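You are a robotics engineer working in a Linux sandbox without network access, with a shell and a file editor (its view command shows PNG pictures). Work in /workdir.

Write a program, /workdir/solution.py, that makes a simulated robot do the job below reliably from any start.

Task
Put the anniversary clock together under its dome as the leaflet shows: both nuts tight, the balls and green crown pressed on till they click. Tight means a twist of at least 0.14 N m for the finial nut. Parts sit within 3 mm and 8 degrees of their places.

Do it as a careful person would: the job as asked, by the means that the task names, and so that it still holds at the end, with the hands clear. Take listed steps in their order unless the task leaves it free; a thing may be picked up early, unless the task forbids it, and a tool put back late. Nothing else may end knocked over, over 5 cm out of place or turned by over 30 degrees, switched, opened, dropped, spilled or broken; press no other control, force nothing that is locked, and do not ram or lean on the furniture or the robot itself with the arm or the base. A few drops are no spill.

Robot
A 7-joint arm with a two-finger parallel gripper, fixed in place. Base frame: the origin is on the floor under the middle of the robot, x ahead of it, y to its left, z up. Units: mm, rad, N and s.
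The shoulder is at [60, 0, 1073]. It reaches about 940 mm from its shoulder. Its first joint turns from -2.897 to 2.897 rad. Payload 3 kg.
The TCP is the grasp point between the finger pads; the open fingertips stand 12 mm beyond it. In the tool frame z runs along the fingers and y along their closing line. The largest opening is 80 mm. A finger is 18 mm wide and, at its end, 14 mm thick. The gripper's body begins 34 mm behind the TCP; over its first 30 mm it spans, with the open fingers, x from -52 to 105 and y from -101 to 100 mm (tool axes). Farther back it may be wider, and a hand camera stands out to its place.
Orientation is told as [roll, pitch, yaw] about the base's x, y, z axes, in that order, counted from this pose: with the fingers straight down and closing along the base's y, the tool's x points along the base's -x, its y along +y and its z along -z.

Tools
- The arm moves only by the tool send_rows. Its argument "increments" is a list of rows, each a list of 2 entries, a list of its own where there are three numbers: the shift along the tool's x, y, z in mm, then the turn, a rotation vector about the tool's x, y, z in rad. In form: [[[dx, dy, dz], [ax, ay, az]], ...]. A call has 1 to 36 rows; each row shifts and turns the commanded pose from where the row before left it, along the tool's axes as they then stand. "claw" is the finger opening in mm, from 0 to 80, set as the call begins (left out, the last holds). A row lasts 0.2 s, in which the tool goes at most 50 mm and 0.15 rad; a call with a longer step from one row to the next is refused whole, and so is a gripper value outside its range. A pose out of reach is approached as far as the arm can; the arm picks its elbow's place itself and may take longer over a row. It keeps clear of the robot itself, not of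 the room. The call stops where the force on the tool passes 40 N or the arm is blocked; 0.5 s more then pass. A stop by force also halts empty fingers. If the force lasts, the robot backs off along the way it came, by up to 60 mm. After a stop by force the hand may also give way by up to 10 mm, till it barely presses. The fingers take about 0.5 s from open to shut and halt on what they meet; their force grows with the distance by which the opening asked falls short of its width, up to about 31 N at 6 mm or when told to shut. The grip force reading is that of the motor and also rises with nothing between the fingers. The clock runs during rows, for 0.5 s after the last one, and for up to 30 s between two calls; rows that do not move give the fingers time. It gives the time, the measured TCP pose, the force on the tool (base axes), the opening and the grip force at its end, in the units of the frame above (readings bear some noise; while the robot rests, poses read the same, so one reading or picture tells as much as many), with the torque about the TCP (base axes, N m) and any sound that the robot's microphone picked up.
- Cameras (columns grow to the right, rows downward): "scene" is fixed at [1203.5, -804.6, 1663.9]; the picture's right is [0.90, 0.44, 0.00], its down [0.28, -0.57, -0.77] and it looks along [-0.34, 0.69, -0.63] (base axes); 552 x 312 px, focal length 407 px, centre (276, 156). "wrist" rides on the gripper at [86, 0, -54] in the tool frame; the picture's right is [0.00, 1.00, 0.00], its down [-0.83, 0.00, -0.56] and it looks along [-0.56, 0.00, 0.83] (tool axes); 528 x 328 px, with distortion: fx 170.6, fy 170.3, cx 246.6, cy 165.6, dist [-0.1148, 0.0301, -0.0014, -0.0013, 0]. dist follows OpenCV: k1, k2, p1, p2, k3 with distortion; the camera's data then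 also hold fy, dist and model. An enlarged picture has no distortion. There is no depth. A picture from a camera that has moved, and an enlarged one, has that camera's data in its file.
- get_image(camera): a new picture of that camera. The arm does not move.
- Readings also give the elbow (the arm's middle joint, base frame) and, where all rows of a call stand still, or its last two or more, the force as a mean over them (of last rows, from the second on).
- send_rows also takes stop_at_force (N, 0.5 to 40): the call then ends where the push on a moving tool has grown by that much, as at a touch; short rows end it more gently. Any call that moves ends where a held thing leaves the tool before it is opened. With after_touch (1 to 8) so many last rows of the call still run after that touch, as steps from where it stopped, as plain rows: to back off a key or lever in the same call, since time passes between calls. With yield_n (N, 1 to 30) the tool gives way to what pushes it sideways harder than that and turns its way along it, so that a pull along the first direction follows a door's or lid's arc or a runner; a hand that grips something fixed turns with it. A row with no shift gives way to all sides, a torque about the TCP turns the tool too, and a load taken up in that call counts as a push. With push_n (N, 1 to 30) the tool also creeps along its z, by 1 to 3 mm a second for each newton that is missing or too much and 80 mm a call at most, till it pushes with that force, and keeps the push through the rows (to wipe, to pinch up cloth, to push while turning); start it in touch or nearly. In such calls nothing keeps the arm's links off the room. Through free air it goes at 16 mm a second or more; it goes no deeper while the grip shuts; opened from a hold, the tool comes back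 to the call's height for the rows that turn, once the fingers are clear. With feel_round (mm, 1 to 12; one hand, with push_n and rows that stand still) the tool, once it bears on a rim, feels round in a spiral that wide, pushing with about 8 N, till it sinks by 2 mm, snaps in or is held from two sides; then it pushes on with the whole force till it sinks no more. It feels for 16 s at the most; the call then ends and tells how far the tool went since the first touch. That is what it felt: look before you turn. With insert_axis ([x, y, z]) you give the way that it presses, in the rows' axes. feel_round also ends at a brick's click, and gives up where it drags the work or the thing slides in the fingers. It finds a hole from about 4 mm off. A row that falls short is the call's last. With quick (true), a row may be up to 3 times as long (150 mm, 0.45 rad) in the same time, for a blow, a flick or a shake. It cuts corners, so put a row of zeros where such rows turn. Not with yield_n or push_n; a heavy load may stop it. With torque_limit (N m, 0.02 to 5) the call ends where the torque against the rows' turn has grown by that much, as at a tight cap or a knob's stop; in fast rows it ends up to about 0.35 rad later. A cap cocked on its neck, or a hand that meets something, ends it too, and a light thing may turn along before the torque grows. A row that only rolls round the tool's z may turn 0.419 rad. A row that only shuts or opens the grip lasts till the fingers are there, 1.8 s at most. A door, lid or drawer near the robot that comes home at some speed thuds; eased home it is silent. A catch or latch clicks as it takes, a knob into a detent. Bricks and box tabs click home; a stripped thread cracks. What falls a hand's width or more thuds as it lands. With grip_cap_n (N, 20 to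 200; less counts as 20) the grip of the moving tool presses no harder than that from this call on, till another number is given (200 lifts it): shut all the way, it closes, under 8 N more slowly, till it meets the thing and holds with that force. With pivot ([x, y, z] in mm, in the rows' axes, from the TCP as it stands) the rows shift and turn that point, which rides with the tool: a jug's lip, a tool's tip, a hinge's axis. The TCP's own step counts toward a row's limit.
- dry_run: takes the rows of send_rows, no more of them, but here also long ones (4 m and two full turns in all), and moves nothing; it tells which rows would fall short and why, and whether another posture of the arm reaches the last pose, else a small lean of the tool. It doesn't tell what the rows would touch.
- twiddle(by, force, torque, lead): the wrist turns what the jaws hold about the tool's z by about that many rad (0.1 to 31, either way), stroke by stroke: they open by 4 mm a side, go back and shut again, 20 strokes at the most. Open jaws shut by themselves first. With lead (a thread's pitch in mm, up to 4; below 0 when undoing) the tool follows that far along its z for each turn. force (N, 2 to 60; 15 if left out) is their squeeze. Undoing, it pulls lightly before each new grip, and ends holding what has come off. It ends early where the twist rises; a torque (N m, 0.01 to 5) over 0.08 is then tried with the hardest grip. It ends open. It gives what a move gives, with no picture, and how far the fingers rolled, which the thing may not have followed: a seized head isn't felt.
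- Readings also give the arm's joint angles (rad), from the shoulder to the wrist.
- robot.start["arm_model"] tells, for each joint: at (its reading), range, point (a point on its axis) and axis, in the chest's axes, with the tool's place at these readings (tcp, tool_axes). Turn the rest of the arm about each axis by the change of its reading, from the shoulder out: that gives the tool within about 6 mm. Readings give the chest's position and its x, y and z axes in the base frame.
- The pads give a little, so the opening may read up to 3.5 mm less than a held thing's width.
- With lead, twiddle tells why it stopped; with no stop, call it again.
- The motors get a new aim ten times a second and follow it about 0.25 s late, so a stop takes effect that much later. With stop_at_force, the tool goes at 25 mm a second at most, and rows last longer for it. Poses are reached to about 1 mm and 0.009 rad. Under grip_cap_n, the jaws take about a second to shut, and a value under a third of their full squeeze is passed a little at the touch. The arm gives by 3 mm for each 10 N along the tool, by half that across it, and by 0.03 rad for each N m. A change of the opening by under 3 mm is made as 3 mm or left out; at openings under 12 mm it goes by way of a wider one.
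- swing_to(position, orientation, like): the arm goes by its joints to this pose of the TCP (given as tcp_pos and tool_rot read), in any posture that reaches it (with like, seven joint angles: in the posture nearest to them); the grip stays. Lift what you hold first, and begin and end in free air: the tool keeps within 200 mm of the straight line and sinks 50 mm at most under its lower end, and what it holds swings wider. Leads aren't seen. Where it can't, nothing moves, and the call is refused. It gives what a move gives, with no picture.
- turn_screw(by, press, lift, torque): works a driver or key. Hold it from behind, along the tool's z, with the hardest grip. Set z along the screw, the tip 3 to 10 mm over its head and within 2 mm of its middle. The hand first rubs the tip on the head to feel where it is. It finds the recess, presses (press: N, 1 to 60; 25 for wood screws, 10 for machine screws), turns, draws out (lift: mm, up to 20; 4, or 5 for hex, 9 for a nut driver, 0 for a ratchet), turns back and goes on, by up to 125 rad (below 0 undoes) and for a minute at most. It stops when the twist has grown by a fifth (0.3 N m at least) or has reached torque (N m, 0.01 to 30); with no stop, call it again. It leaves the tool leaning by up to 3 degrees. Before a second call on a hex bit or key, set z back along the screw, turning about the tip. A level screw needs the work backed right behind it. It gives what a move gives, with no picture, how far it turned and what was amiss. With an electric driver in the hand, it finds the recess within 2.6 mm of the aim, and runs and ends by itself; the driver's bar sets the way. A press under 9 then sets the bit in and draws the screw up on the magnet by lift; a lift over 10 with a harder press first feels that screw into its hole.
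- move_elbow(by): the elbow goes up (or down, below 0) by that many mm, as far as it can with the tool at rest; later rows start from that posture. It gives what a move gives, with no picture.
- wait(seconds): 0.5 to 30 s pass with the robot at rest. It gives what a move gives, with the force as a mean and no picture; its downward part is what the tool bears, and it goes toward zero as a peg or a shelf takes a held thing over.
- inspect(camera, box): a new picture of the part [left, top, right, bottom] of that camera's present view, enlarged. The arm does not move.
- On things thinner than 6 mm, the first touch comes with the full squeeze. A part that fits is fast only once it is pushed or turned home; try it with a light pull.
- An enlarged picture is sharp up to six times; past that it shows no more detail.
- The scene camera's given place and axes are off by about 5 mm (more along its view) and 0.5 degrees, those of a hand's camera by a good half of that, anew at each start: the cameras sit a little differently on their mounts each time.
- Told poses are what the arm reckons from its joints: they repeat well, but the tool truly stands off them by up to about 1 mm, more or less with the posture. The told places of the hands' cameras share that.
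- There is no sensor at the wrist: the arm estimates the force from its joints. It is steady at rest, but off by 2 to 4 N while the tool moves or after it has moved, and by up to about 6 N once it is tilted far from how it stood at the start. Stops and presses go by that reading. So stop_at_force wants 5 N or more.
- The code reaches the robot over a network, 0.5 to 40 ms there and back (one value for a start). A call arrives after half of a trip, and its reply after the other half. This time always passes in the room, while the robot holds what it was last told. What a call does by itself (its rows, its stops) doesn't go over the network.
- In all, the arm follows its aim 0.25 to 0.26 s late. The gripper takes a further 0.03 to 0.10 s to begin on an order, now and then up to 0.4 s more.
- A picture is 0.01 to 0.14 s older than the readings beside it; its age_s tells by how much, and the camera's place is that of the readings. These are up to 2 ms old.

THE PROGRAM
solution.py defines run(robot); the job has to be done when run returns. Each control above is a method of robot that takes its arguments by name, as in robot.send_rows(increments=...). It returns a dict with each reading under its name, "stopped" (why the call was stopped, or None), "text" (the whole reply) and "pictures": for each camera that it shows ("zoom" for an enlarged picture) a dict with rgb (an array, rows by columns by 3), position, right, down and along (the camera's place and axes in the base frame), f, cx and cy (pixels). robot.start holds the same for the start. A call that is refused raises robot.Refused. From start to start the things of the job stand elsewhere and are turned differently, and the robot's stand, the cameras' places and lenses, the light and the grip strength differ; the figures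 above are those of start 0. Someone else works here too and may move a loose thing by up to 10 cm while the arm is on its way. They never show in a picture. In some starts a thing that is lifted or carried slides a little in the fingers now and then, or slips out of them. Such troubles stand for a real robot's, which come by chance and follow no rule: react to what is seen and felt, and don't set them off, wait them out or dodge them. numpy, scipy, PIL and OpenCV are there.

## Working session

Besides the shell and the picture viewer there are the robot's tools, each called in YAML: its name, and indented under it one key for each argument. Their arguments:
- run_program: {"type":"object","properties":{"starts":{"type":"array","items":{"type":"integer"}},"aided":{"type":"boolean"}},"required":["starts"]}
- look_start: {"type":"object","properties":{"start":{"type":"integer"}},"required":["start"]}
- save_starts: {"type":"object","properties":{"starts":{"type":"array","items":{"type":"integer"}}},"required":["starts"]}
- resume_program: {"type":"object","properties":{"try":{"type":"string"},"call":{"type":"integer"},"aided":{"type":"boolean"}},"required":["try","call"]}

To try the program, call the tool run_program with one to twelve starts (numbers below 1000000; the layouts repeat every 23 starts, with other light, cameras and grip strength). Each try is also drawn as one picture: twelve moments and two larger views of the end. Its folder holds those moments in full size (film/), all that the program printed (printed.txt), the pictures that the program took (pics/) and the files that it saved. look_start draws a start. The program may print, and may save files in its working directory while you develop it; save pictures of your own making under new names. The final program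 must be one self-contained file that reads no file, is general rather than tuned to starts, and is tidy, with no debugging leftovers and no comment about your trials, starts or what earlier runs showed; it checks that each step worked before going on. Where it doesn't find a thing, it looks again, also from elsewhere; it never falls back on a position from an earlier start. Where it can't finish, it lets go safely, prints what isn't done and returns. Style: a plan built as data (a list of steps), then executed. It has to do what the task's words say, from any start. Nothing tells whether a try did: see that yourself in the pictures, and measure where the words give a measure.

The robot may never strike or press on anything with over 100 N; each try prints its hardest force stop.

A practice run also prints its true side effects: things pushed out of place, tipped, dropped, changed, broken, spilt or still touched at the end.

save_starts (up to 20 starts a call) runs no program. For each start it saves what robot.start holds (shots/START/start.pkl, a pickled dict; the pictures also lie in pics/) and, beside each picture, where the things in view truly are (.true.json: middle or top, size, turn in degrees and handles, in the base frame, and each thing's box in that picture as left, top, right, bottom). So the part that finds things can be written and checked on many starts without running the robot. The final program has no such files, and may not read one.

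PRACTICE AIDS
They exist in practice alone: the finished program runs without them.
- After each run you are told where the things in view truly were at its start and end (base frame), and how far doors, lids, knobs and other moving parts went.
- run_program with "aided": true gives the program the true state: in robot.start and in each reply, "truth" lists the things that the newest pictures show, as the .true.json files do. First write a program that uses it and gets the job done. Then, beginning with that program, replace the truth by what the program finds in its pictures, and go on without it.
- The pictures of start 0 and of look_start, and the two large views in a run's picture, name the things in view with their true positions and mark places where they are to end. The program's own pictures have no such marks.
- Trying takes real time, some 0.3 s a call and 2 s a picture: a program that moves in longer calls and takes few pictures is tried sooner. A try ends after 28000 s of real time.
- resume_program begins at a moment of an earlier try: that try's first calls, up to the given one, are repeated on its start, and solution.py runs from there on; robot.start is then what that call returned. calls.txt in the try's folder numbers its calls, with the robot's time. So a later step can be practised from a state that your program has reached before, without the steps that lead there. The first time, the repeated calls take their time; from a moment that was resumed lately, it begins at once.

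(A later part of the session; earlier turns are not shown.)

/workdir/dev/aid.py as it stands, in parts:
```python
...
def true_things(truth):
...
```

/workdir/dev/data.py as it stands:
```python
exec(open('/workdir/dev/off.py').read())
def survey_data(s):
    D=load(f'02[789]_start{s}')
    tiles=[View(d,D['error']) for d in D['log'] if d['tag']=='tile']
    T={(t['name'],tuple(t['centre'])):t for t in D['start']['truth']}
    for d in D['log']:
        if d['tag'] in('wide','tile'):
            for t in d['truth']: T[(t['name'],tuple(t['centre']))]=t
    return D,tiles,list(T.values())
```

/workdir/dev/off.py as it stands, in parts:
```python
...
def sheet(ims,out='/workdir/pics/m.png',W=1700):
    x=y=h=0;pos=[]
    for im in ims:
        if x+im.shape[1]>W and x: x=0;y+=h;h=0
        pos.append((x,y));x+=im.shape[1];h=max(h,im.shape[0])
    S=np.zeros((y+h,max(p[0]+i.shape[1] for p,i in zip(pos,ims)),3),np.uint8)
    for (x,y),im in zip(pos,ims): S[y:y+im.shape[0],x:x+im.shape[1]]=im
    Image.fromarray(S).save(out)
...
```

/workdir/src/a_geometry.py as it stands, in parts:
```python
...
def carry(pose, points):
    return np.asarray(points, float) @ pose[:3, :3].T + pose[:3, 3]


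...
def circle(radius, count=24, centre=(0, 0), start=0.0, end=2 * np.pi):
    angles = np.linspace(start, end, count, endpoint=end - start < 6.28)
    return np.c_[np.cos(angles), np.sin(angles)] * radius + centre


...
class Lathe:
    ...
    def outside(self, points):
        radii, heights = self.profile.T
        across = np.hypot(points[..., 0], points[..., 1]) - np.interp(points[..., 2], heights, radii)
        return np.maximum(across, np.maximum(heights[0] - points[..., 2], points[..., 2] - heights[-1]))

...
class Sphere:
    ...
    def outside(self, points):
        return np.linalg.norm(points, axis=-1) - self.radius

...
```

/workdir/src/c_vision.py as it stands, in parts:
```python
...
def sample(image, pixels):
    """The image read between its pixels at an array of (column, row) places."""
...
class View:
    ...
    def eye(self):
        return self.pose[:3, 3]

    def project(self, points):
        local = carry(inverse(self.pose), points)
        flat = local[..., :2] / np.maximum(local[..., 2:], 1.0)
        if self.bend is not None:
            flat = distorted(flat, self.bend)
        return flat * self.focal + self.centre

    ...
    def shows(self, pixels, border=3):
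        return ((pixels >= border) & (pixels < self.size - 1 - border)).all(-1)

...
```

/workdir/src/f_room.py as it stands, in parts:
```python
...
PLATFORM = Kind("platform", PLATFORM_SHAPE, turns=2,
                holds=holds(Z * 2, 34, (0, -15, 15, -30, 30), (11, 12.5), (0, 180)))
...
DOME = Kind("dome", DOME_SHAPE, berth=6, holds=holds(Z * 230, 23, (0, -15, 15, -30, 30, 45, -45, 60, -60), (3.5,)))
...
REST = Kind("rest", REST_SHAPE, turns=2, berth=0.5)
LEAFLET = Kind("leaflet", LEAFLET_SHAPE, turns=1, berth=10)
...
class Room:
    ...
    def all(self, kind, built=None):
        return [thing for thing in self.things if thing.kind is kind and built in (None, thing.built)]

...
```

View /workdir/pics/m.png

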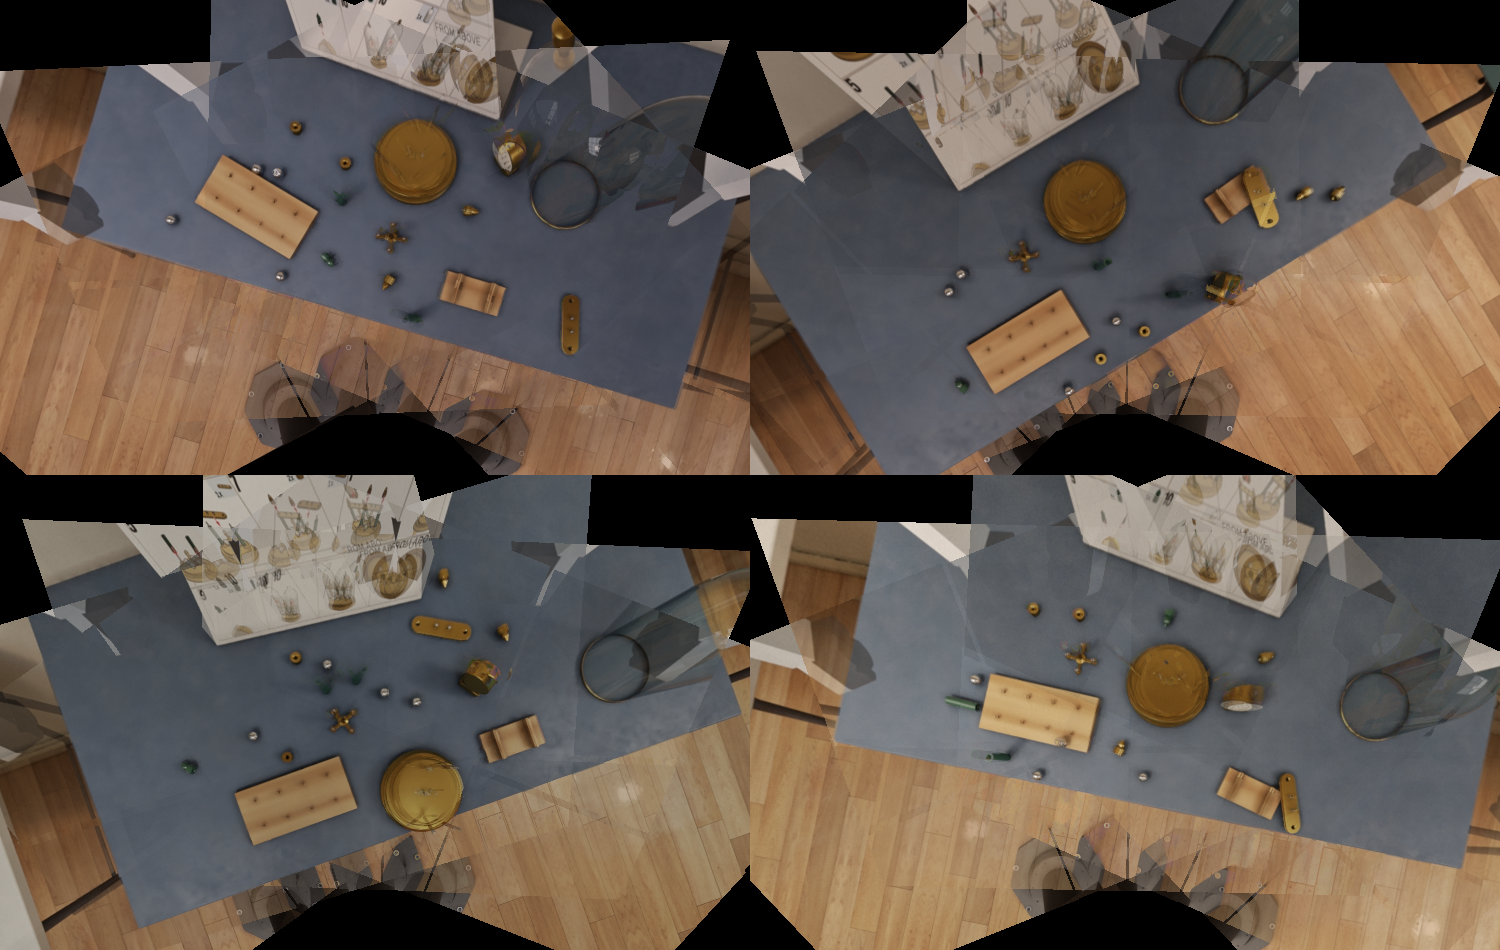

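```bash
cd /workdir && cat > dev/m18.py <<'EOF'
exec(open('/workdir/dev/data.py').read())
S={};rng=np.random.default_rng(0);refs=[];exp=[]
for s in range(46,69):
    D,tiles,T=survey_data(s);th=true_things(T)
    allt=np.concatenate([v.tones[::6,::6].reshape(-1,3) for v in tiles])
    k=allt[:,1]<np.percentile(allt[:,1],15)+0.1;ref=np.median(allt[k],0);refs.append(ref)
    for t in th:
        if t.kind in(DOME,): continue
        if t.tilt>0.1: P=t.middle+rng.normal(size=(30,3))*1.5
        else:
            sh=t.kind.shape;P=rng.uniform(sh.low,sh.high,(3000,3));P=carry(t.pose,P[sh.outside(np.eye(4),P)<(-2.0 if t.kind not in(PLATFORM,LEAFLET,REST) else -0.5)][:60])
        for v in tiles:
            px=v.project(P);ok=v.shows(px)
            if ok.any(): S.setdefault(t.kind.name,[]).append(sample(v.tones,px[ok])-ref)
    M=np.array([t.middle for t in th if t.kind is not LEAFLET]);w=rng.dirichlet(np.ones(len(M))*0.2,600);P=w@M;P[:,2]=740
    P=P[np.all([t.kind.shape.outside(t.pose,P+Z*5)>15 for t in th],0)]
    for v in tiles:
        px=v.project(P);ok=v.shows(px)
        if ok.any(): S.setdefault('table',[]).append(sample(v.tones,px[ok])-ref)
print(np.array(refs).min(0),np.array(refs).max(0))
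col=dict(table=(60,90,255),base=(255,220,0),pendulum=(255,160,0),foot=(255,160,0),nut=(255,160,0),platform=(255,220,0),movement=(255,160,0),pillar=(0,255,0),crown=(0,200,120),ball=(255,0,255),board=(255,60,60),rest=(255,60,60),leaflet=(255,255,255))
im=np.zeros((450,1400,3),np.uint8)
for n,a in S.items():
    a=np.concatenate(a);print(n,len(a),*[np.percentile(a[:,i],[3,15,50,85,97]) for i in range(3)])
    a=a[rng.permutation(len(a))[:1200]]
    for l,w,g in a:
        cv2.circle(im,(int(100+w*250),int(300-g*400)),1,col[n],-1);cv2.circle(im,(int(800+w*250),int(225-l*130)),1,col[n],-1)
sheet([im])
EOF
python3 dev/m18.py
```

```text
[ 4.47 -0.25 -0.07] [ 4.87 -0.03 -0.01]
base 6002 [-0.74 -0.5  -0.33 -0.14  0.3 ] [0.71 1.1  1.26 1.32 1.41] [0.16 0.31 0.35 0.39 0.42]
pendulum 4064 [-1.14 -0.91 -0.39  0.11  0.58] [0.49 0.74 1.03 1.24 1.44] [0.05 0.14 0.27 0.37 0.46]
foot 10213 [-1.76 -1.03 -0.36 -0.06  0.51] [0.63 0.87 1.14 1.3  1.5 ] [-0.11  0.22  0.31  0.37  0.46]
pillar 9794 [-1.62 -0.89 -0.62 -0.31  0.13] [-0.11 -0.09 -0.03  0.14  0.55] [0.13 0.24 0.39 0.49 0.59]
platform 4725 [-0.7  -0.45 -0.22  0.23  0.49] [0.45 0.82 1.19 1.28 1.33] [0.07 0.26 0.34 0.37 0.4 ]
movement 5234 [-0.93 -0.73 -0.25  0.4   0.6 ] [0.25 0.33 0.99 1.26 1.4 ] [0.04 0.06 0.3  0.37 0.41]
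ball 19607 [-0.4  -0.1   0.26  0.62  0.89] [0.1  0.17 0.29 0.39 0.52] [-0.01  0.01  0.03  0.05  0.06]
nut 4965 [-0.97 -0.6  -0.25  0.29  0.61] [0.54 0.73 1.14 1.39 1.73] [0.16 0.23 0.34 0.43 0.58]
crown 2701 [-0.79 -0.53 -0.25  0.17  0.42] [0.07 0.1  0.14 0.17 0.2 ] [0.12 0.17 0.32 0.43 0.5 ]
board 2625 [0.01 0.17 0.3  0.39 0.45] [0.54 0.61 0.69 0.79 0.85] [0.08 0.1  0.12 0.14 0.16]
table 34268 [-0.26 -0.09  0.02  0.13  0.34] [-0.05 -0.03 -0.01  0.03  0.73] [-0.02 -0.01 -0.    0.01  0.14]
rest 556 [-0.63 -0.41  0.09  0.33  0.44] [0.56 0.64 0.76 1.03 1.32] [0.06 0.08 0.1  0.15 0.36]
leaflet 135 [-0.64  0.07  0.52  0.59  0.62] [0.21 0.23 0.25 0.47 0.67] [-0.01  0.02  0.03  0.07  0.14]
```

View /workdir/pics/m.png

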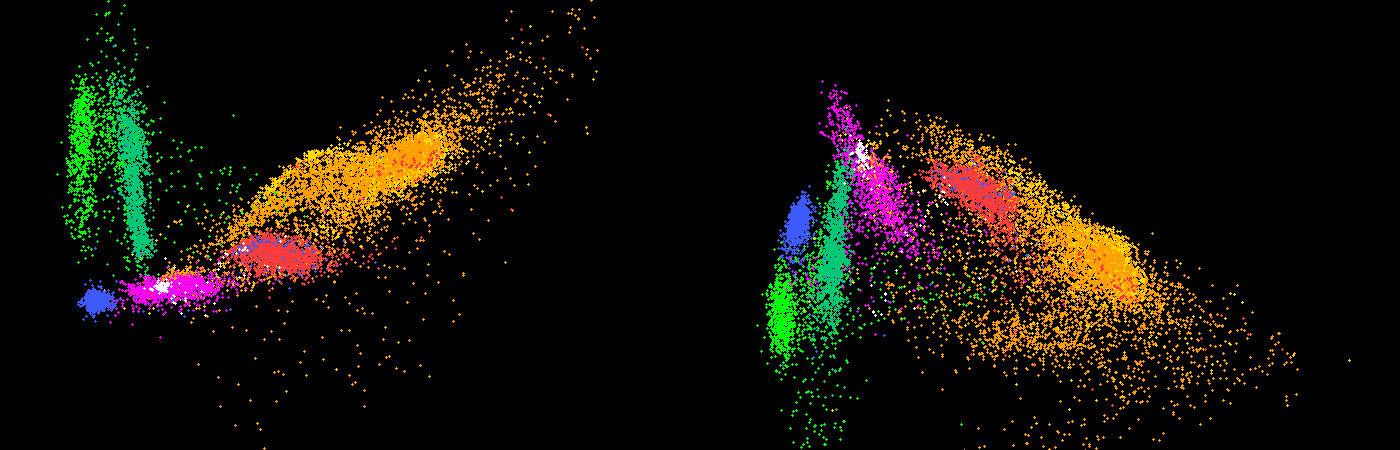

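```bash
cd /workdir; wc -l src/*.py dev/*.py
```

```text
   252 src/a_geometry.py
    86 src/b_parts.py
   177 src/c_vision.py
   151 src/d_arm.py
    91 src/e_camera.py
   123 src/f_room.py
   210 src/g_planner.py
    63 src/i_eyes.py
    28 dev/aid.py
    40 dev/c1.py
    43 dev/c2.py
     9 dev/data.py
    25 dev/e1.py
    28 dev/e2.py
    32 dev/e3.py
    12 dev/e4.py
    31 dev/e5.py
    12 dev/m1.py
    52 dev/m10.py
    16 dev/m11.py
    29 dev/m12.py
    30 dev/m13.py
    15 dev/m14.py
    18 dev/m15.py
    21 dev/m16.py
    13 dev/m17.py
    28 dev/m18.py
    16 dev/m2.py
    17 dev/m3.py
    19 dev/m4.py
    20 dev/m5.py
    27 dev/m6.py
    34 dev/m7.py
    13 dev/m8.py
    12 dev/m9.py
    97 dev/off.py
    16 dev/t1.py
    27 dev/t2.py
    69 dev/x1.py
    20 dev/x2.py
    11 dev/x3.py
     3 dev/x4.py
    41 dev/xlib.py
  2077 total
```

```bash
cd /workdir; cat src/a_geometry.py src/b_parts.py src/c_vision.py
```

```text
import functools
import itertools
from dataclasses import dataclass, field

import cv2
import numpy as np
from scipy.spatial.distance import cdist
from scipy.spatial.transform import Rotation

# ---------------------------------------------------------------------------
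# Poses (4 x 4 matrices; mm and rad)
# ---------------------------------------------------------------------------

X, Y, Z = np.eye(3)
HAND_DOWN = np.diag([-1.0, 1.0, -1.0])


def frame(position=(0, 0, 0), turn=(0, 0, 0)):
    """A pose from a position and a rotation vector or matrix."""
    turn = np.array(turn, float)
    pose = np.eye(4)
    pose[:3, :3] = turn if turn.ndim == 2 else cv2.Rodrigues(turn)[0]
    pose[:3, 3] = position
    return pose


def inverse(pose):
    return frame(-pose[:3, :3].T @ pose[:3, 3], pose[:3, :3].T)


def carry(pose, points):
    return np.asarray(points, float) @ pose[:3, :3].T + pose[:3, 3]


def shifted(pose, by):
    return frame(by) @ pose


def turned(pose, turn, about=None):
    """The pose turned about a point (its own origin unless told), in base axes."""
    about = pose[:3, 3] if about is None else np.asarray(about, float)
    return frame(about, turn) @ frame(-about) @ pose


def turn_between(start, end):
    """The rotation vector, in base axes, from one pose to another."""
    return Rotation.from_matrix(end[:3, :3] @ start[:3, :3].T).as_rotvec()


def unit(vectors):
    vectors = np.asarray(vectors, float)
    return vectors / np.maximum(np.linalg.norm(vectors, axis=-1, keepdims=True), 1e-9)


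def angle_between(a, b):
    return float(np.arccos(np.clip(unit(a) @ unit(b), -1, 1)))


def heading(vector):
    return float(np.arctan2(vector[1], vector[0]))


def level(angle):
    return np.array([np.cos(angle), np.sin(angle), 0.0])


def gap(a, b):
    """The distance between two points as seen from above."""
    return float(np.hypot(a[0] - b[0], a[1] - b[1]))


def circle(radius, count=24, centre=(0, 0), start=0.0, end=2 * np.pi):
    angles = np.linspace(start, end, count, endpoint=end - start < 6.28)
    return np.c_[np.cos(angles), np.sin(angles)] * radius + centre


def rectangle(half_x, half_y, centre=(0, 0)):
    return np.array([(1, -1), (1, 1), (-1, 1), (-1, -1)]) * (half_x, half_y) + centre


# ---------------------------------------------------------------------------
# Solids. Each tells how far a point is outside it, and which lines an eye sees.
# ---------------------------------------------------------------------------

def dots_along(starts, ends, step):
    """Points spread along straight lines, with the lines' directions."""
    starts, ends = np.reshape(starts, (-1, 3)), np.reshape(ends, (-1, 3))
    counts = np.maximum(np.round(np.linalg.norm(ends - starts, axis=1) / step), 1).astype(int)
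    line = np.repeat(np.arange(len(counts)), counts)
    share = (np.arange(len(line)) - (np.cumsum(counts) - counts)[line] + 0.5) / counts[line]
    return starts[line] + (ends - starts)[line] * share[:, None], unit(ends - starts)[line]


def dots_round(radius, height, step):
    ring = circle(1.0, max(12, int(2 * np.pi * radius / step)))
    return np.c_[ring * radius, np.full(len(ring), height)], np.c_[-ring[:, 1], ring[:, 0], np.zeros(len(ring))]


def joined(lines):
    lines = list(lines)
    return tuple(np.concatenate(column) for column in zip(*lines)) if lines else (np.zeros((0, 3)),) * 2


class Lathe:
    """A turned solid: (radius, height) corners from the bottom up, and further visible rings."""

    def __init__(self, profile, at=None, rings=(), smooth=()):
        self.profile = np.array(profile, float)
        self.at = np.eye(4) if at is None else at
        self.rings = [corner for index, corner in enumerate(profile) if index not in smooth] + list(rings)

    def outside(self, points):
        radii, heights = self.profile.T
        across = np.hypot(points[..., 0], points[..., 1]) - np.interp(points[..., 2], heights, radii)
        return np.maximum(across, np.maximum(heights[0] - points[..., 2], points[..., 2] - heights[-1]))

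    def lines(self, eye, step):
        found = [dots_round(radius, height, step) for radius, height in self.rings]
        for (r0, z0), (r1, z1) in zip(self.profile, self.profile[1:]):
            if z1 - z0 > 0.5:
                cosine = (r0 + (r1 - r0) * (eye[2] - z0) / (z1 - z0)) / max(np.hypot(eye[0], eye[1]), 1e-6)
                for side in (-1, 1) if abs(cosine) < 1 else ():
                    out = level(heading(eye) + side * np.arccos(cosine))
                    found.append(dots_along(out * r0 + Z * z0, out * r1 + Z * z1, step))
        return joined(found)

    def hull(self):
        return np.concatenate([np.c_[circle(radius), np.full(24, height)] for radius, height in self.profile])


class Sphere:
    def __init__(self, radius, at=None):
        self.radius = radius
        self.at = np.eye(4) if at is None else at

    def outside(self, points):
        return np.linalg.norm(points, axis=-1) - self.radius

    def lines(self, eye, step):
        sine = self.radius / np.linalg.norm(eye)
        points, ways = dots_round(self.radius * np.sqrt(1 - sine ** 2), self.radius * sine, step)
        facing = frame(turn=unit(np.cross(Z, eye)) * angle_between(Z, eye))
        return carry(facing, points), carry(facing, ways)

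    def hull(self):
        return np.concatenate([np.c_[circle(np.cos(up), 12), np.full(12, np.sin(up))]
                               for up in np.linspace(-1.5, 1.5, 7)]) * self.radius


class Prism:
    """A convex outline (counterclockwise) drawn out between two heights."""

    def __init__(self, outline, bottom, top, at=None):
        self.outline, self.bottom, self.top = np.array(outline, float), bottom, top
        self.at = np.eye(4) if at is None else at
        sides = np.roll(self.outline, -1, 0) - self.outline
        self.normals = unit(np.c_[sides[:, 1], -sides[:, 0]])
        self.offsets = (self.normals * self.outline).sum(1)

    def outside(self, points):
        across = (points[..., :2] @ self.normals.T - self.offsets).max(-1)
        return np.maximum(across, np.maximum(self.bottom - points[..., 2], points[..., 2] - self.top))

    def lines(self, eye, step):
        low, high = np.split(self.hull(), 2)
        facing = self.normals @ eye[:2] > self.offsets
        upright = (facing != np.roll(facing, 1)) | ((self.normals * np.roll(self.normals, 1, 0)).sum(1) < 0.6)
        return dots_along(np.r_[low, high, low[upright]],
                          np.r_[np.roll(low, -1, 0), np.roll(high, -1, 0), high[upright]], step)

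    def hull(self):
        return np.concatenate([np.c_[self.outline, np.full(len(self.outline), height)]
                               for height in (self.bottom, self.top)])


class Rings:
    """Visible circles that bound no solid of their own, such as the mouths of holes."""

    def __init__(self, rings, at=None):
        self.rings = rings
        self.at = np.eye(4) if at is None else at

    def lines(self, eye, step):
        return joined(dots_round(radius, height, step) for radius, height in self.rings)


class Strokes:
    """Visible straight lines, each given by its two ends."""

    def __init__(self, ends):
        self.ends, self.at = np.array(ends, float), np.eye(4)

    def lines(self, eye, step):
        return dots_along(self.ends[:, 0], self.ends[:, 1], step)


class Shape:
    """A rigid set of solids; step is the spacing of the points on its lines."""

    def __init__(self, solids, marks=(), step=1.0, marks_only=False):
        self.solids, self.step = list(solids), step
        self.drawn = list(marks) if marks_only else self.solids + list(marks)
        self.inward = [inverse(solid.at) for solid in self.solids]
        self.hulls = [carry(solid.at, solid.hull()) for solid in self.solids]
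        corners = np.concatenate(self.hulls)
        self.low, self.high = corners.min(0), corners.max(0)
        self.middle = (self.low + self.high) / 2
        self.radius = float(np.linalg.norm(corners - self.middle, axis=1).max())

    def outside(self, pose, points, within=30.0):
        """How far the points lie outside the shape at this pose; far ones only count as far."""
        local = carry(inverse(pose), points)
        result = np.maximum(self.low - local, local - self.high).max(-1)
        near = result < within
        if near.any():
            result[near] = np.min([solid.outside(carry(inward, local[near]))
                                   for solid, inward in zip(self.solids, self.inward)], axis=0)
        return result

    def skin(self):
        """Points spread over the surface."""
        spacing, here = 2 * self.step, np.eye(4)
        axes = [np.arange(low - spacing / 3, high + spacing, spacing) for low, high in zip(self.low, self.high)]
        points = np.stack(np.meshgrid(*axes), -1).reshape(-1, 3)
        points = points[np.abs(self.outside(here, points)) < 0.55 * spacing]
        slopes = unit(np.stack([self.outside(here, points + 0.1 * axis) - self.outside(here, points - 0.1 * axis)
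                                for axis in np.eye(3)], 1))
        points = points - slopes * self.outside(here, points)[:, None]
        return np.r_[points[np.abs(self.outside(here, points)) < 0.3], np.concatenate(self.hulls)]

    def lines(self, pose, eye):
        found = []
        for piece in self.drawn:
            placed = pose @ piece.at
            points, ways = piece.lines(carry(inverse(placed), eye), self.step)
            found.append((carry(placed, points), ways @ placed[:3, :3].T))
        return joined(found)

    def hides(self, pose, points, eye, margin=-0.15):
        """Which of the points the shape at this pose hides from the eye."""
        ways = unit(eye - points)
        along = ((carry(pose, self.middle) - points) * ways).sum(1)
        miss = np.linalg.norm(points + ways * along[:, None] - carry(pose, self.middle), axis=1)
        near = (miss < self.radius + margin) & (along > -self.radius)
        hidden = np.zeros(len(points), bool)
        if near.any():
            spacing = max(1.0, self.radius / 40)
            depths = np.maximum(along[near] - self.radius, 0.5)[:, None] + np.arange(0, 2 * self.radius, spacing)
            rays = points[near, None] + ways[near, None] * depths[..., None]
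            hidden[near] = (self.outside(pose, rays, max(margin, 0)) < margin).any(1)
        return hidden


# ---------------------------------------------------------------------------
# The kit and what else stands on the table. A part's z is its axis as built, from its underside.
# ---------------------------------------------------------------------------

ROD_X, ROD_TOP, PLINTH_TOP = 48.0, 121.0, 31.0
PIN_CIRCLE, BOARD_TOP = 26.0, 10.7


def pin(radius, bottom, top, x=0.0, y=0.0):
    return Lathe([(radius, bottom), (radius, top - 1.1), (radius - 1.1, top)], frame((x, y, 0)), smooth=(0, 1))


def stadium(half_length, radius):
    return np.r_[circle(radius, 11, (half_length - radius, 0), -np.pi / 2, np.pi / 2),
                 circle(radius, 11, (radius - half_length, 0), np.pi / 2, 1.5 * np.pi)]


def quarter(index):
    return frame(turn=Z * index * np.pi / 2)


BASE_SHAPE = Shape(
    [Lathe([(81.6, 0), (81.6, 8.5), (75, 21.1), (64.75, 21.11), (64.75, 27.4), (61.8, PLINTH_TOP)], smooth=(0, 1, 3)),
     Lathe([(6.2, PLINTH_TOP), (6.2, 33.8)], smooth=(0,)), pin(2.2, 33.8, 60)]
    + [Lathe([(3, PLINTH_TOP), (3, 105), (3, ROD_TOP - 1.2), (1.8, ROD_TOP)], frame(X * side * ROD_X), smooth=(0, 2))
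       for side in (-1, 1)], step=2.0)
PENDULUM_SHAPE = Shape(
    [Lathe([(10, 0), (10, 5.7), (5.2, 9.9), (5.2, 40), (7.35, 43.1), (7.35, 52.6), (3, 57.8)], smooth=(0, 3))]
    + [solid for k in range(4) for solid in (
        Lathe([(5.95, 0), (5.95, 4.9)], quarter(k) @ frame(X * PIN_CIRCLE)),
        pin(2.25, 4.9, 14.3, *level(k * np.pi / 2)[:2] * PIN_CIRCLE),
        Prism(rectangle(7, 3.05, (15, 0)), 0.5, 3.5, quarter(k)))], step=1.0)
BALL_SHAPE = Shape([Sphere(9.5, frame(Z * 8.5))], step=0.5)
FOOT_SHAPE = Shape([Lathe([(10.5, 0), (10.5, 12)])], [Rings([(5.35, 0), (5.35, 12)])], step=0.8)
PILLAR_SHAPE = Shape([Lathe([(7.9, 0), (7.9, 62)])], [Rings([(5.3, 0), (5.3, 62)])], step=1.0)
PLATFORM_SHAPE = Shape([Prism(stadium(60, 17), 0, 4.1), pin(2.45, 4.1, 14, -13), pin(2.45, 4.1, 14, 13)],
                       [Rings([(4.3, 0), (4.3, 4.1)], frame(X * side * ROD_X)) for side in (-1, 1)], step=1.5)
NUT_SHAPE = Shape([Lathe([(9.55, 0), (9.55, 12.9), (5.4, 15.9), (6.9, 20.9), (1.3, 30)])], [Rings([(4.55, 0)])], step=0.7)
MOVEMENT_SHAPE = Shape(
    [Lathe([(29, -15.9), (30, -14.9), (30, 11.2), (31.8, 11.3), (31.8, 15.7), (29.1, 16.9)],
           frame(Z * 41, X * np.pi / 2), smooth=(2,)),
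     Prism(rectangle(23.5, 14.4), 0, 12), Lathe([(7, 70), (7, 74)], smooth=(0,)), pin(2.4, 74, 82.2)], step=1.5)
CROWN_SHAPE = Shape([Lathe([(8.45, 0), (8.45, 11.1), (4.2, 13.2)], smooth=(2,)), Sphere(7.25, frame(Z * 19.3)),
                     Lathe([(3, 25.6), (0.4, 31.2)], smooth=(0, 1))], [Rings([(3.9, 0)])], step=0.7)
DOME_SHAPE = Shape(
    [Lathe([(69, 0), (69, 2.5)], smooth=(0,)), Lathe([(67.3, 2.5), (67.3, 145.3)], smooth=(0, 1)),
     Sphere(67.3, frame(Z * 145.3)),
     Lathe([(11.7, 209.5), (11.7, 212.7), (5.3, 216.2), (5.3, 221.3), (11.45, 225.6), (11.45, 235), (6, 240.3)],
           smooth=(0,))], step=2.0)
BOARD_SHAPE = Shape([Prism(rectangle(110, 55), 0, BOARD_TOP)]
                    + [pin(2.4, BOARD_TOP, 19, x, y) for x in (-75, -25, 25, 75) for y in (-26, 26)], step=3.0)
REST_SHAPE = Shape([Prism(rectangle(60, 30), 0, 5.2)] + [Prism(rectangle(4, 30, (x, 0)), 5.2, 17) for x in (-34, 34)],
                   step=2.0)
LEAFLET_SHAPE = Shape([Prism(rectangle(211, 152, (0, 152)), -2, 0, frame(Z * 2, X * np.pi / 3))], step=6.0)


def across_hand(outline, low, high):
    """A solid with an (x, z) outline in the tool's frame, between two places on the closing line."""
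    return Prism(outline, -max(low, high), -min(low, high), frame(turn=X * np.pi / 2))


def finger_solids(side, face):
    tip = [(-9, -6), (9, -6), (9, 10.5), (7.5, 12), (-7.5, 12), (-9, 10.5)]
    return [across_hand(outline, side * (face + inner), side * (face + outer)) for outline, inner, outer in (
        (tip, 0, 14.5), (rectangle(10, 4.5, (0, -10.5)), 9, 21), (rectangle(11, 9.5, (0, -24.5)), 11, 26))]


FINGERS = {side: Shape(finger_solids(side, 0)) for side in (-1, 1)}
FINGER_LINES = {side: Shape([Prism(rectangle(7, 4, (0, side * 5)), -4, 11)], [Strokes(np.array([
    [(8.87, 9.45, -4.87), (8.87, 9.45, 10)], [(9.17, 14.32, -4.87), (9.17, 14.32, 10)],
    [(7.37, 2, 12), (7.37, 12.8, 12)], [(-7.67, 2, -4.87), (-7.67, 7.45, -4.87)]]) * (1, side, 1))], 0.5, True)
    for side in (-1, 1)}
PALM = Shape([across_hand([(-29, -112), (29, -112), (24.5, -70), (20.5, -45), (15.5, -34), (-15.5, -34),
                           (-20.5, -45), (-24.5, -70)], -102, 102)])


@functools.cache
def hand_shape(opening):
    """The gripper with its camera, in the tool's frame."""
    return Shape(PALM.solids + finger_solids(-1, opening / 2) + finger_solids(1, opening / 2) + [
        Prism(rectangle(11, 15, (-41, 0)), -84, -45),
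        across_hand([(90, -83), (110, -68), (94, -47), (74, -61)], -15, 15),
        across_hand([(28, -99), (82, -76), (78, -65), (24, -88)], -6, 6),
        Lathe([(45, -200), (45, -108)]), Prism(rectangle(36, 30, (0, -62)), -152, -108)])


# ---------------------------------------------------------------------------
# Pictures, and fitting a shape to the edges in them
# ---------------------------------------------------------------------------

EDGE_NOISE = 0.4


def sample(image, pixels):
    """The image read between its pixels at an array of (column, row) places."""
    flat = np.asarray(pixels, np.float32).reshape(-1, 2)
    width = 256
    padded = np.resize(flat, ((len(flat) // width + 1) * width, 2)).reshape(-1, width, 2)
    values = cv2.remap(image, padded, None, cv2.INTER_LINEAR, borderMode=cv2.BORDER_REPLICATE)
    return values.reshape(-1, *image.shape[2:])[:len(flat)].reshape(*np.shape(pixels)[:-1], *image.shape[2:])


class View:
    """One picture with its camera, and the shapes (with their poses) that stand in its way."""

    def __init__(self, picture, mount_error=None, screens=()):
        self.rgb = np.asarray(picture["rgb"])
        self.size = np.array(self.rgb.shape[1::-1])
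        axes = Rotation.from_matrix(np.array([picture[key] for key in ("right", "down", "along")]).T)
        self.told = frame(picture["position"], axes.as_matrix())
        self.pose = self.told if mount_error is None else self.told @ mount_error
        self.focal = np.array([picture["f"], picture.get("fy", picture["f"])], float)
        self.centre = np.array([picture["cx"], picture["cy"]], float) - 0.5
        self.bend = picture.get("dist")
        self.screens = list(screens)
        logs = np.log(self.rgb.astype(np.float32) + 12)
        red, green, blue = cv2.split(logs)
        self.tones = cv2.merge([(red + green + blue) / 3, red - blue, 1.5 * (green - (red + blue) / 2)])
        self.fields = {}

    @property
    def eye(self):
        return self.pose[:3, 3]

    def project(self, points):
        local = carry(inverse(self.pose), points)
        flat = local[..., :2] / np.maximum(local[..., 2:], 1.0)
        if self.bend is not None:
            flat = distorted(flat, self.bend)
        return flat * self.focal + self.centre

    def rays(self, pixels):
        wanted = (np.asarray(pixels, float) - self.centre) / self.focal
        flat = wanted
        for _ in range(12 if self.bend is not None else 0):
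            flat = flat + wanted - distorted(flat, self.bend)
        return np.concatenate([flat, np.ones_like(flat[..., :1])], -1) @ self.pose[:3, :3].T

    def on_plane(self, pixels, height):
        """Where the rays through these pixels meet a level plane."""
        ways = self.rays(pixels)
        return self.eye + ways * (height - self.eye[2]) / np.minimum(ways[..., 2:], -1e-3)

    def shows(self, pixels, border=3):
        return ((pixels >= border) & (pixels < self.size - 1 - border)).all(-1)

    def scale(self, point):
        """Pixels per mm at a point."""
        return float(self.focal[0] / max((point - self.eye) @ self.pose[:3, 2], 1.0))

    def edge_field(self, spread):
        """Each pixel's edge direction as a doubled angle, of length 1 on clear edges, spread out by some pixels."""
        spread = round(max(spread, 0.5) * 2) / 2
        if spread not in self.fields:
            soft = cv2.GaussianBlur(self.tones, (0, 0), 1.0)
            gx, gy = (cv2.Sobel(soft, cv2.CV_32F, *order, scale=0.125) for order in ((1, 0), (0, 1)))
            power = (gx * gx + gy * gy).sum(2)
            floor = 6 * float(np.median(power)) + 1e-5
            doubled = cv2.merge([(gx * gx - gy * gy).sum(2), 2 * (gx * gy).sum(2)]) / (power + floor)[..., None]
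            self.fields[spread] = cv2.GaussianBlur(doubled, (0, 0), spread)
        return self.fields[spread]

    def outline(self, shape, pose):
        """The points and directions of the shape's lines that this picture should show."""
        points, ways = shape.lines(pose, self.eye)
        keep = self.shows(self.project(points))
        points, ways = points[keep], ways[keep]
        hidden = shape.hides(pose, points, self.eye)
        for screen, place in self.screens:
            hidden |= screen.hides(place, points, self.eye, 0.5)
        return points[~hidden], ways[~hidden]

    def across(self, points, ways):
        """The points' pixels, and the directions across their lines in the picture."""
        pixels = self.project(points)
        along = unit(self.project(points + 0.1 * ways) - pixels)
        return pixels, np.stack([-along[..., 1], along[..., 0]], -1)

    def edge_offsets(self, pixels, normals, reach):
        """How far along each normal the likeliest edge lies, and how much it is to be trusted."""
        stride = max(0.5, reach / 5)
        offsets = np.arange(-int(2.5 * reach / stride) - 3, int(2.5 * reach / stride) + 4) * stride
        soft = cv2.GaussianBlur(self.tones, (0, 0), max(0.7, 0.8 * stride))
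        lines = pixels[:, None] + normals[:, None] * offsets[None, :, None]
        beside = normals[:, None, ::-1] * (1, -1) * max(1.5, stride)
        profile = sum(sample(soft, lines + side * beside) for side in (-1, 0, 1)) / 3
        slope = np.linalg.norm(profile[:, 2:] - profile[:, :-2], axis=2)
        offsets = offsets[1:-1]
        inner = slope[:, 1:-1]
        peaks = (inner >= slope[:, :-2]) & (inner > slope[:, 2:])
        best = np.argmax(peaks * np.sqrt(inner) * np.exp(-0.5 * (offsets[1:-1] / reach) ** 2), axis=1) + 1
        before, peak, after = (slope[np.arange(len(best)), best + k] for k in (-1, 0, 1))
        fine = np.clip(0.5 * (before - after) / np.minimum(before - 2 * peak + after, -1e-6), -1, 1)
        return offsets[best] + fine * stride, peak ** 2 / (peak ** 2 + (0.03 * stride) ** 2 + 0.01 ** 2)


def distorted(flat, bend):
    k1, k2, p1, p2 = bend[:4]
    x, y = flat[..., 0], flat[..., 1]
    square = np.minimum(x * x + y * y, 6.0)
    radial = 1 + k1 * square + k2 * square ** 2
    return np.stack([x * radial + 2 * p1 * x * y + p2 * (square + 2 * x * x),
                     y * radial + p1 * (square + 2 * y * y) + 2 * p2 * x * y], -1)


def edge_support(shape, pose, views, shifts=np.zeros((1, 3)), spread=0.0):
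    """For each shift of the pose, how well the shape's lines lie on edges in the pictures (0 to 1)."""
    total, count = np.zeros(len(shifts)), 0
    for view in views:
        points, ways = view.outline(shape, pose)
        if len(points):
            pixels, normals = view.across(points, ways)
            middle = carry(pose, shape.middle)
            moved = pixels + (view.project(middle + shifts) - view.project(middle))[:, None]
            doubled = np.c_[normals[:, 0] ** 2 - normals[:, 1] ** 2, 2 * normals[:, 0] * normals[:, 1]]
            total += (sample(view.edge_field(spread * view.scale(middle)), moved) * doubled).sum((1, 2))
            count += len(points)
    return total / max(count, 1)


def edge_equations(view, shape, pose, outline, reach, about):
    """Linear equations (rows, misses in mm, weights) for the small shift and turn that put lines on edges."""
    points, ways = carry(pose, outline[0]), outline[1] @ pose[:3, :3].T
    pixels, normals = view.across(points, ways)
    scale = view.scale(carry(pose, shape.middle))
    offsets, trust = view.edge_offsets(pixels, normals, max(reach * scale, 1.0))
    slopes = np.stack([((view.project(points + 0.1 * axis) - pixels) * normals).sum(1) for axis in np.eye(3)], 1)
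    slopes /= 0.1 * scale
    misses = offsets / scale
    weights = trust / (1 + (misses / max(0.6 * reach, 0.6 / scale)) ** 2) ** 2 * view.shows(pixels)
    return np.c_[slopes, np.cross(points - about, slopes)], misses, weights


def damped_step(rows, misses, weights, gone):
    """Solve edge equations for unknowns that are expected to stay within 1 of where they began."""
    weighted = rows.T * weights / EDGE_NOISE ** 2
    return np.linalg.solve(weighted @ rows + np.eye(len(gone)), weighted @ misses - gone)


def own_outline(view, shape, pose):
    points, ways = view.outline(shape, pose)
    return carry(inverse(pose), points), ways @ pose[:3, :3]


def refine(shape, pose, views, freedom, axes=np.eye(3), about=None, reaches=(1.2, 0.6, 0.3)):
    """Fit the pose to the edges. freedom: how far it may go along and about the given axes."""
    basis = np.kron(np.eye(2), axes) * freedom
    pivot = shape.middle if about is None else carry(inverse(pose), about)
    gone = np.zeros(6)
    for reach in reaches:
        outlines = [(view, own_outline(view, shape, pose)) for view in views]
        outlines = [(view, outline) for view, outline in outlines if len(outline[0]) > 5]
        for _ in range(3 if outlines else 0):
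            about = carry(pose, pivot)
            rows, misses, weights = joined(edge_equations(view, shape, pose, outline, reach, about)
                                           for view, outline in outlines)
            step = damped_step(rows @ basis, misses, weights, gone)
            gone += step
            twist = basis @ step
            pose = shifted(turned(pose, twist[3:], about), twist[:3])
    return pose
```

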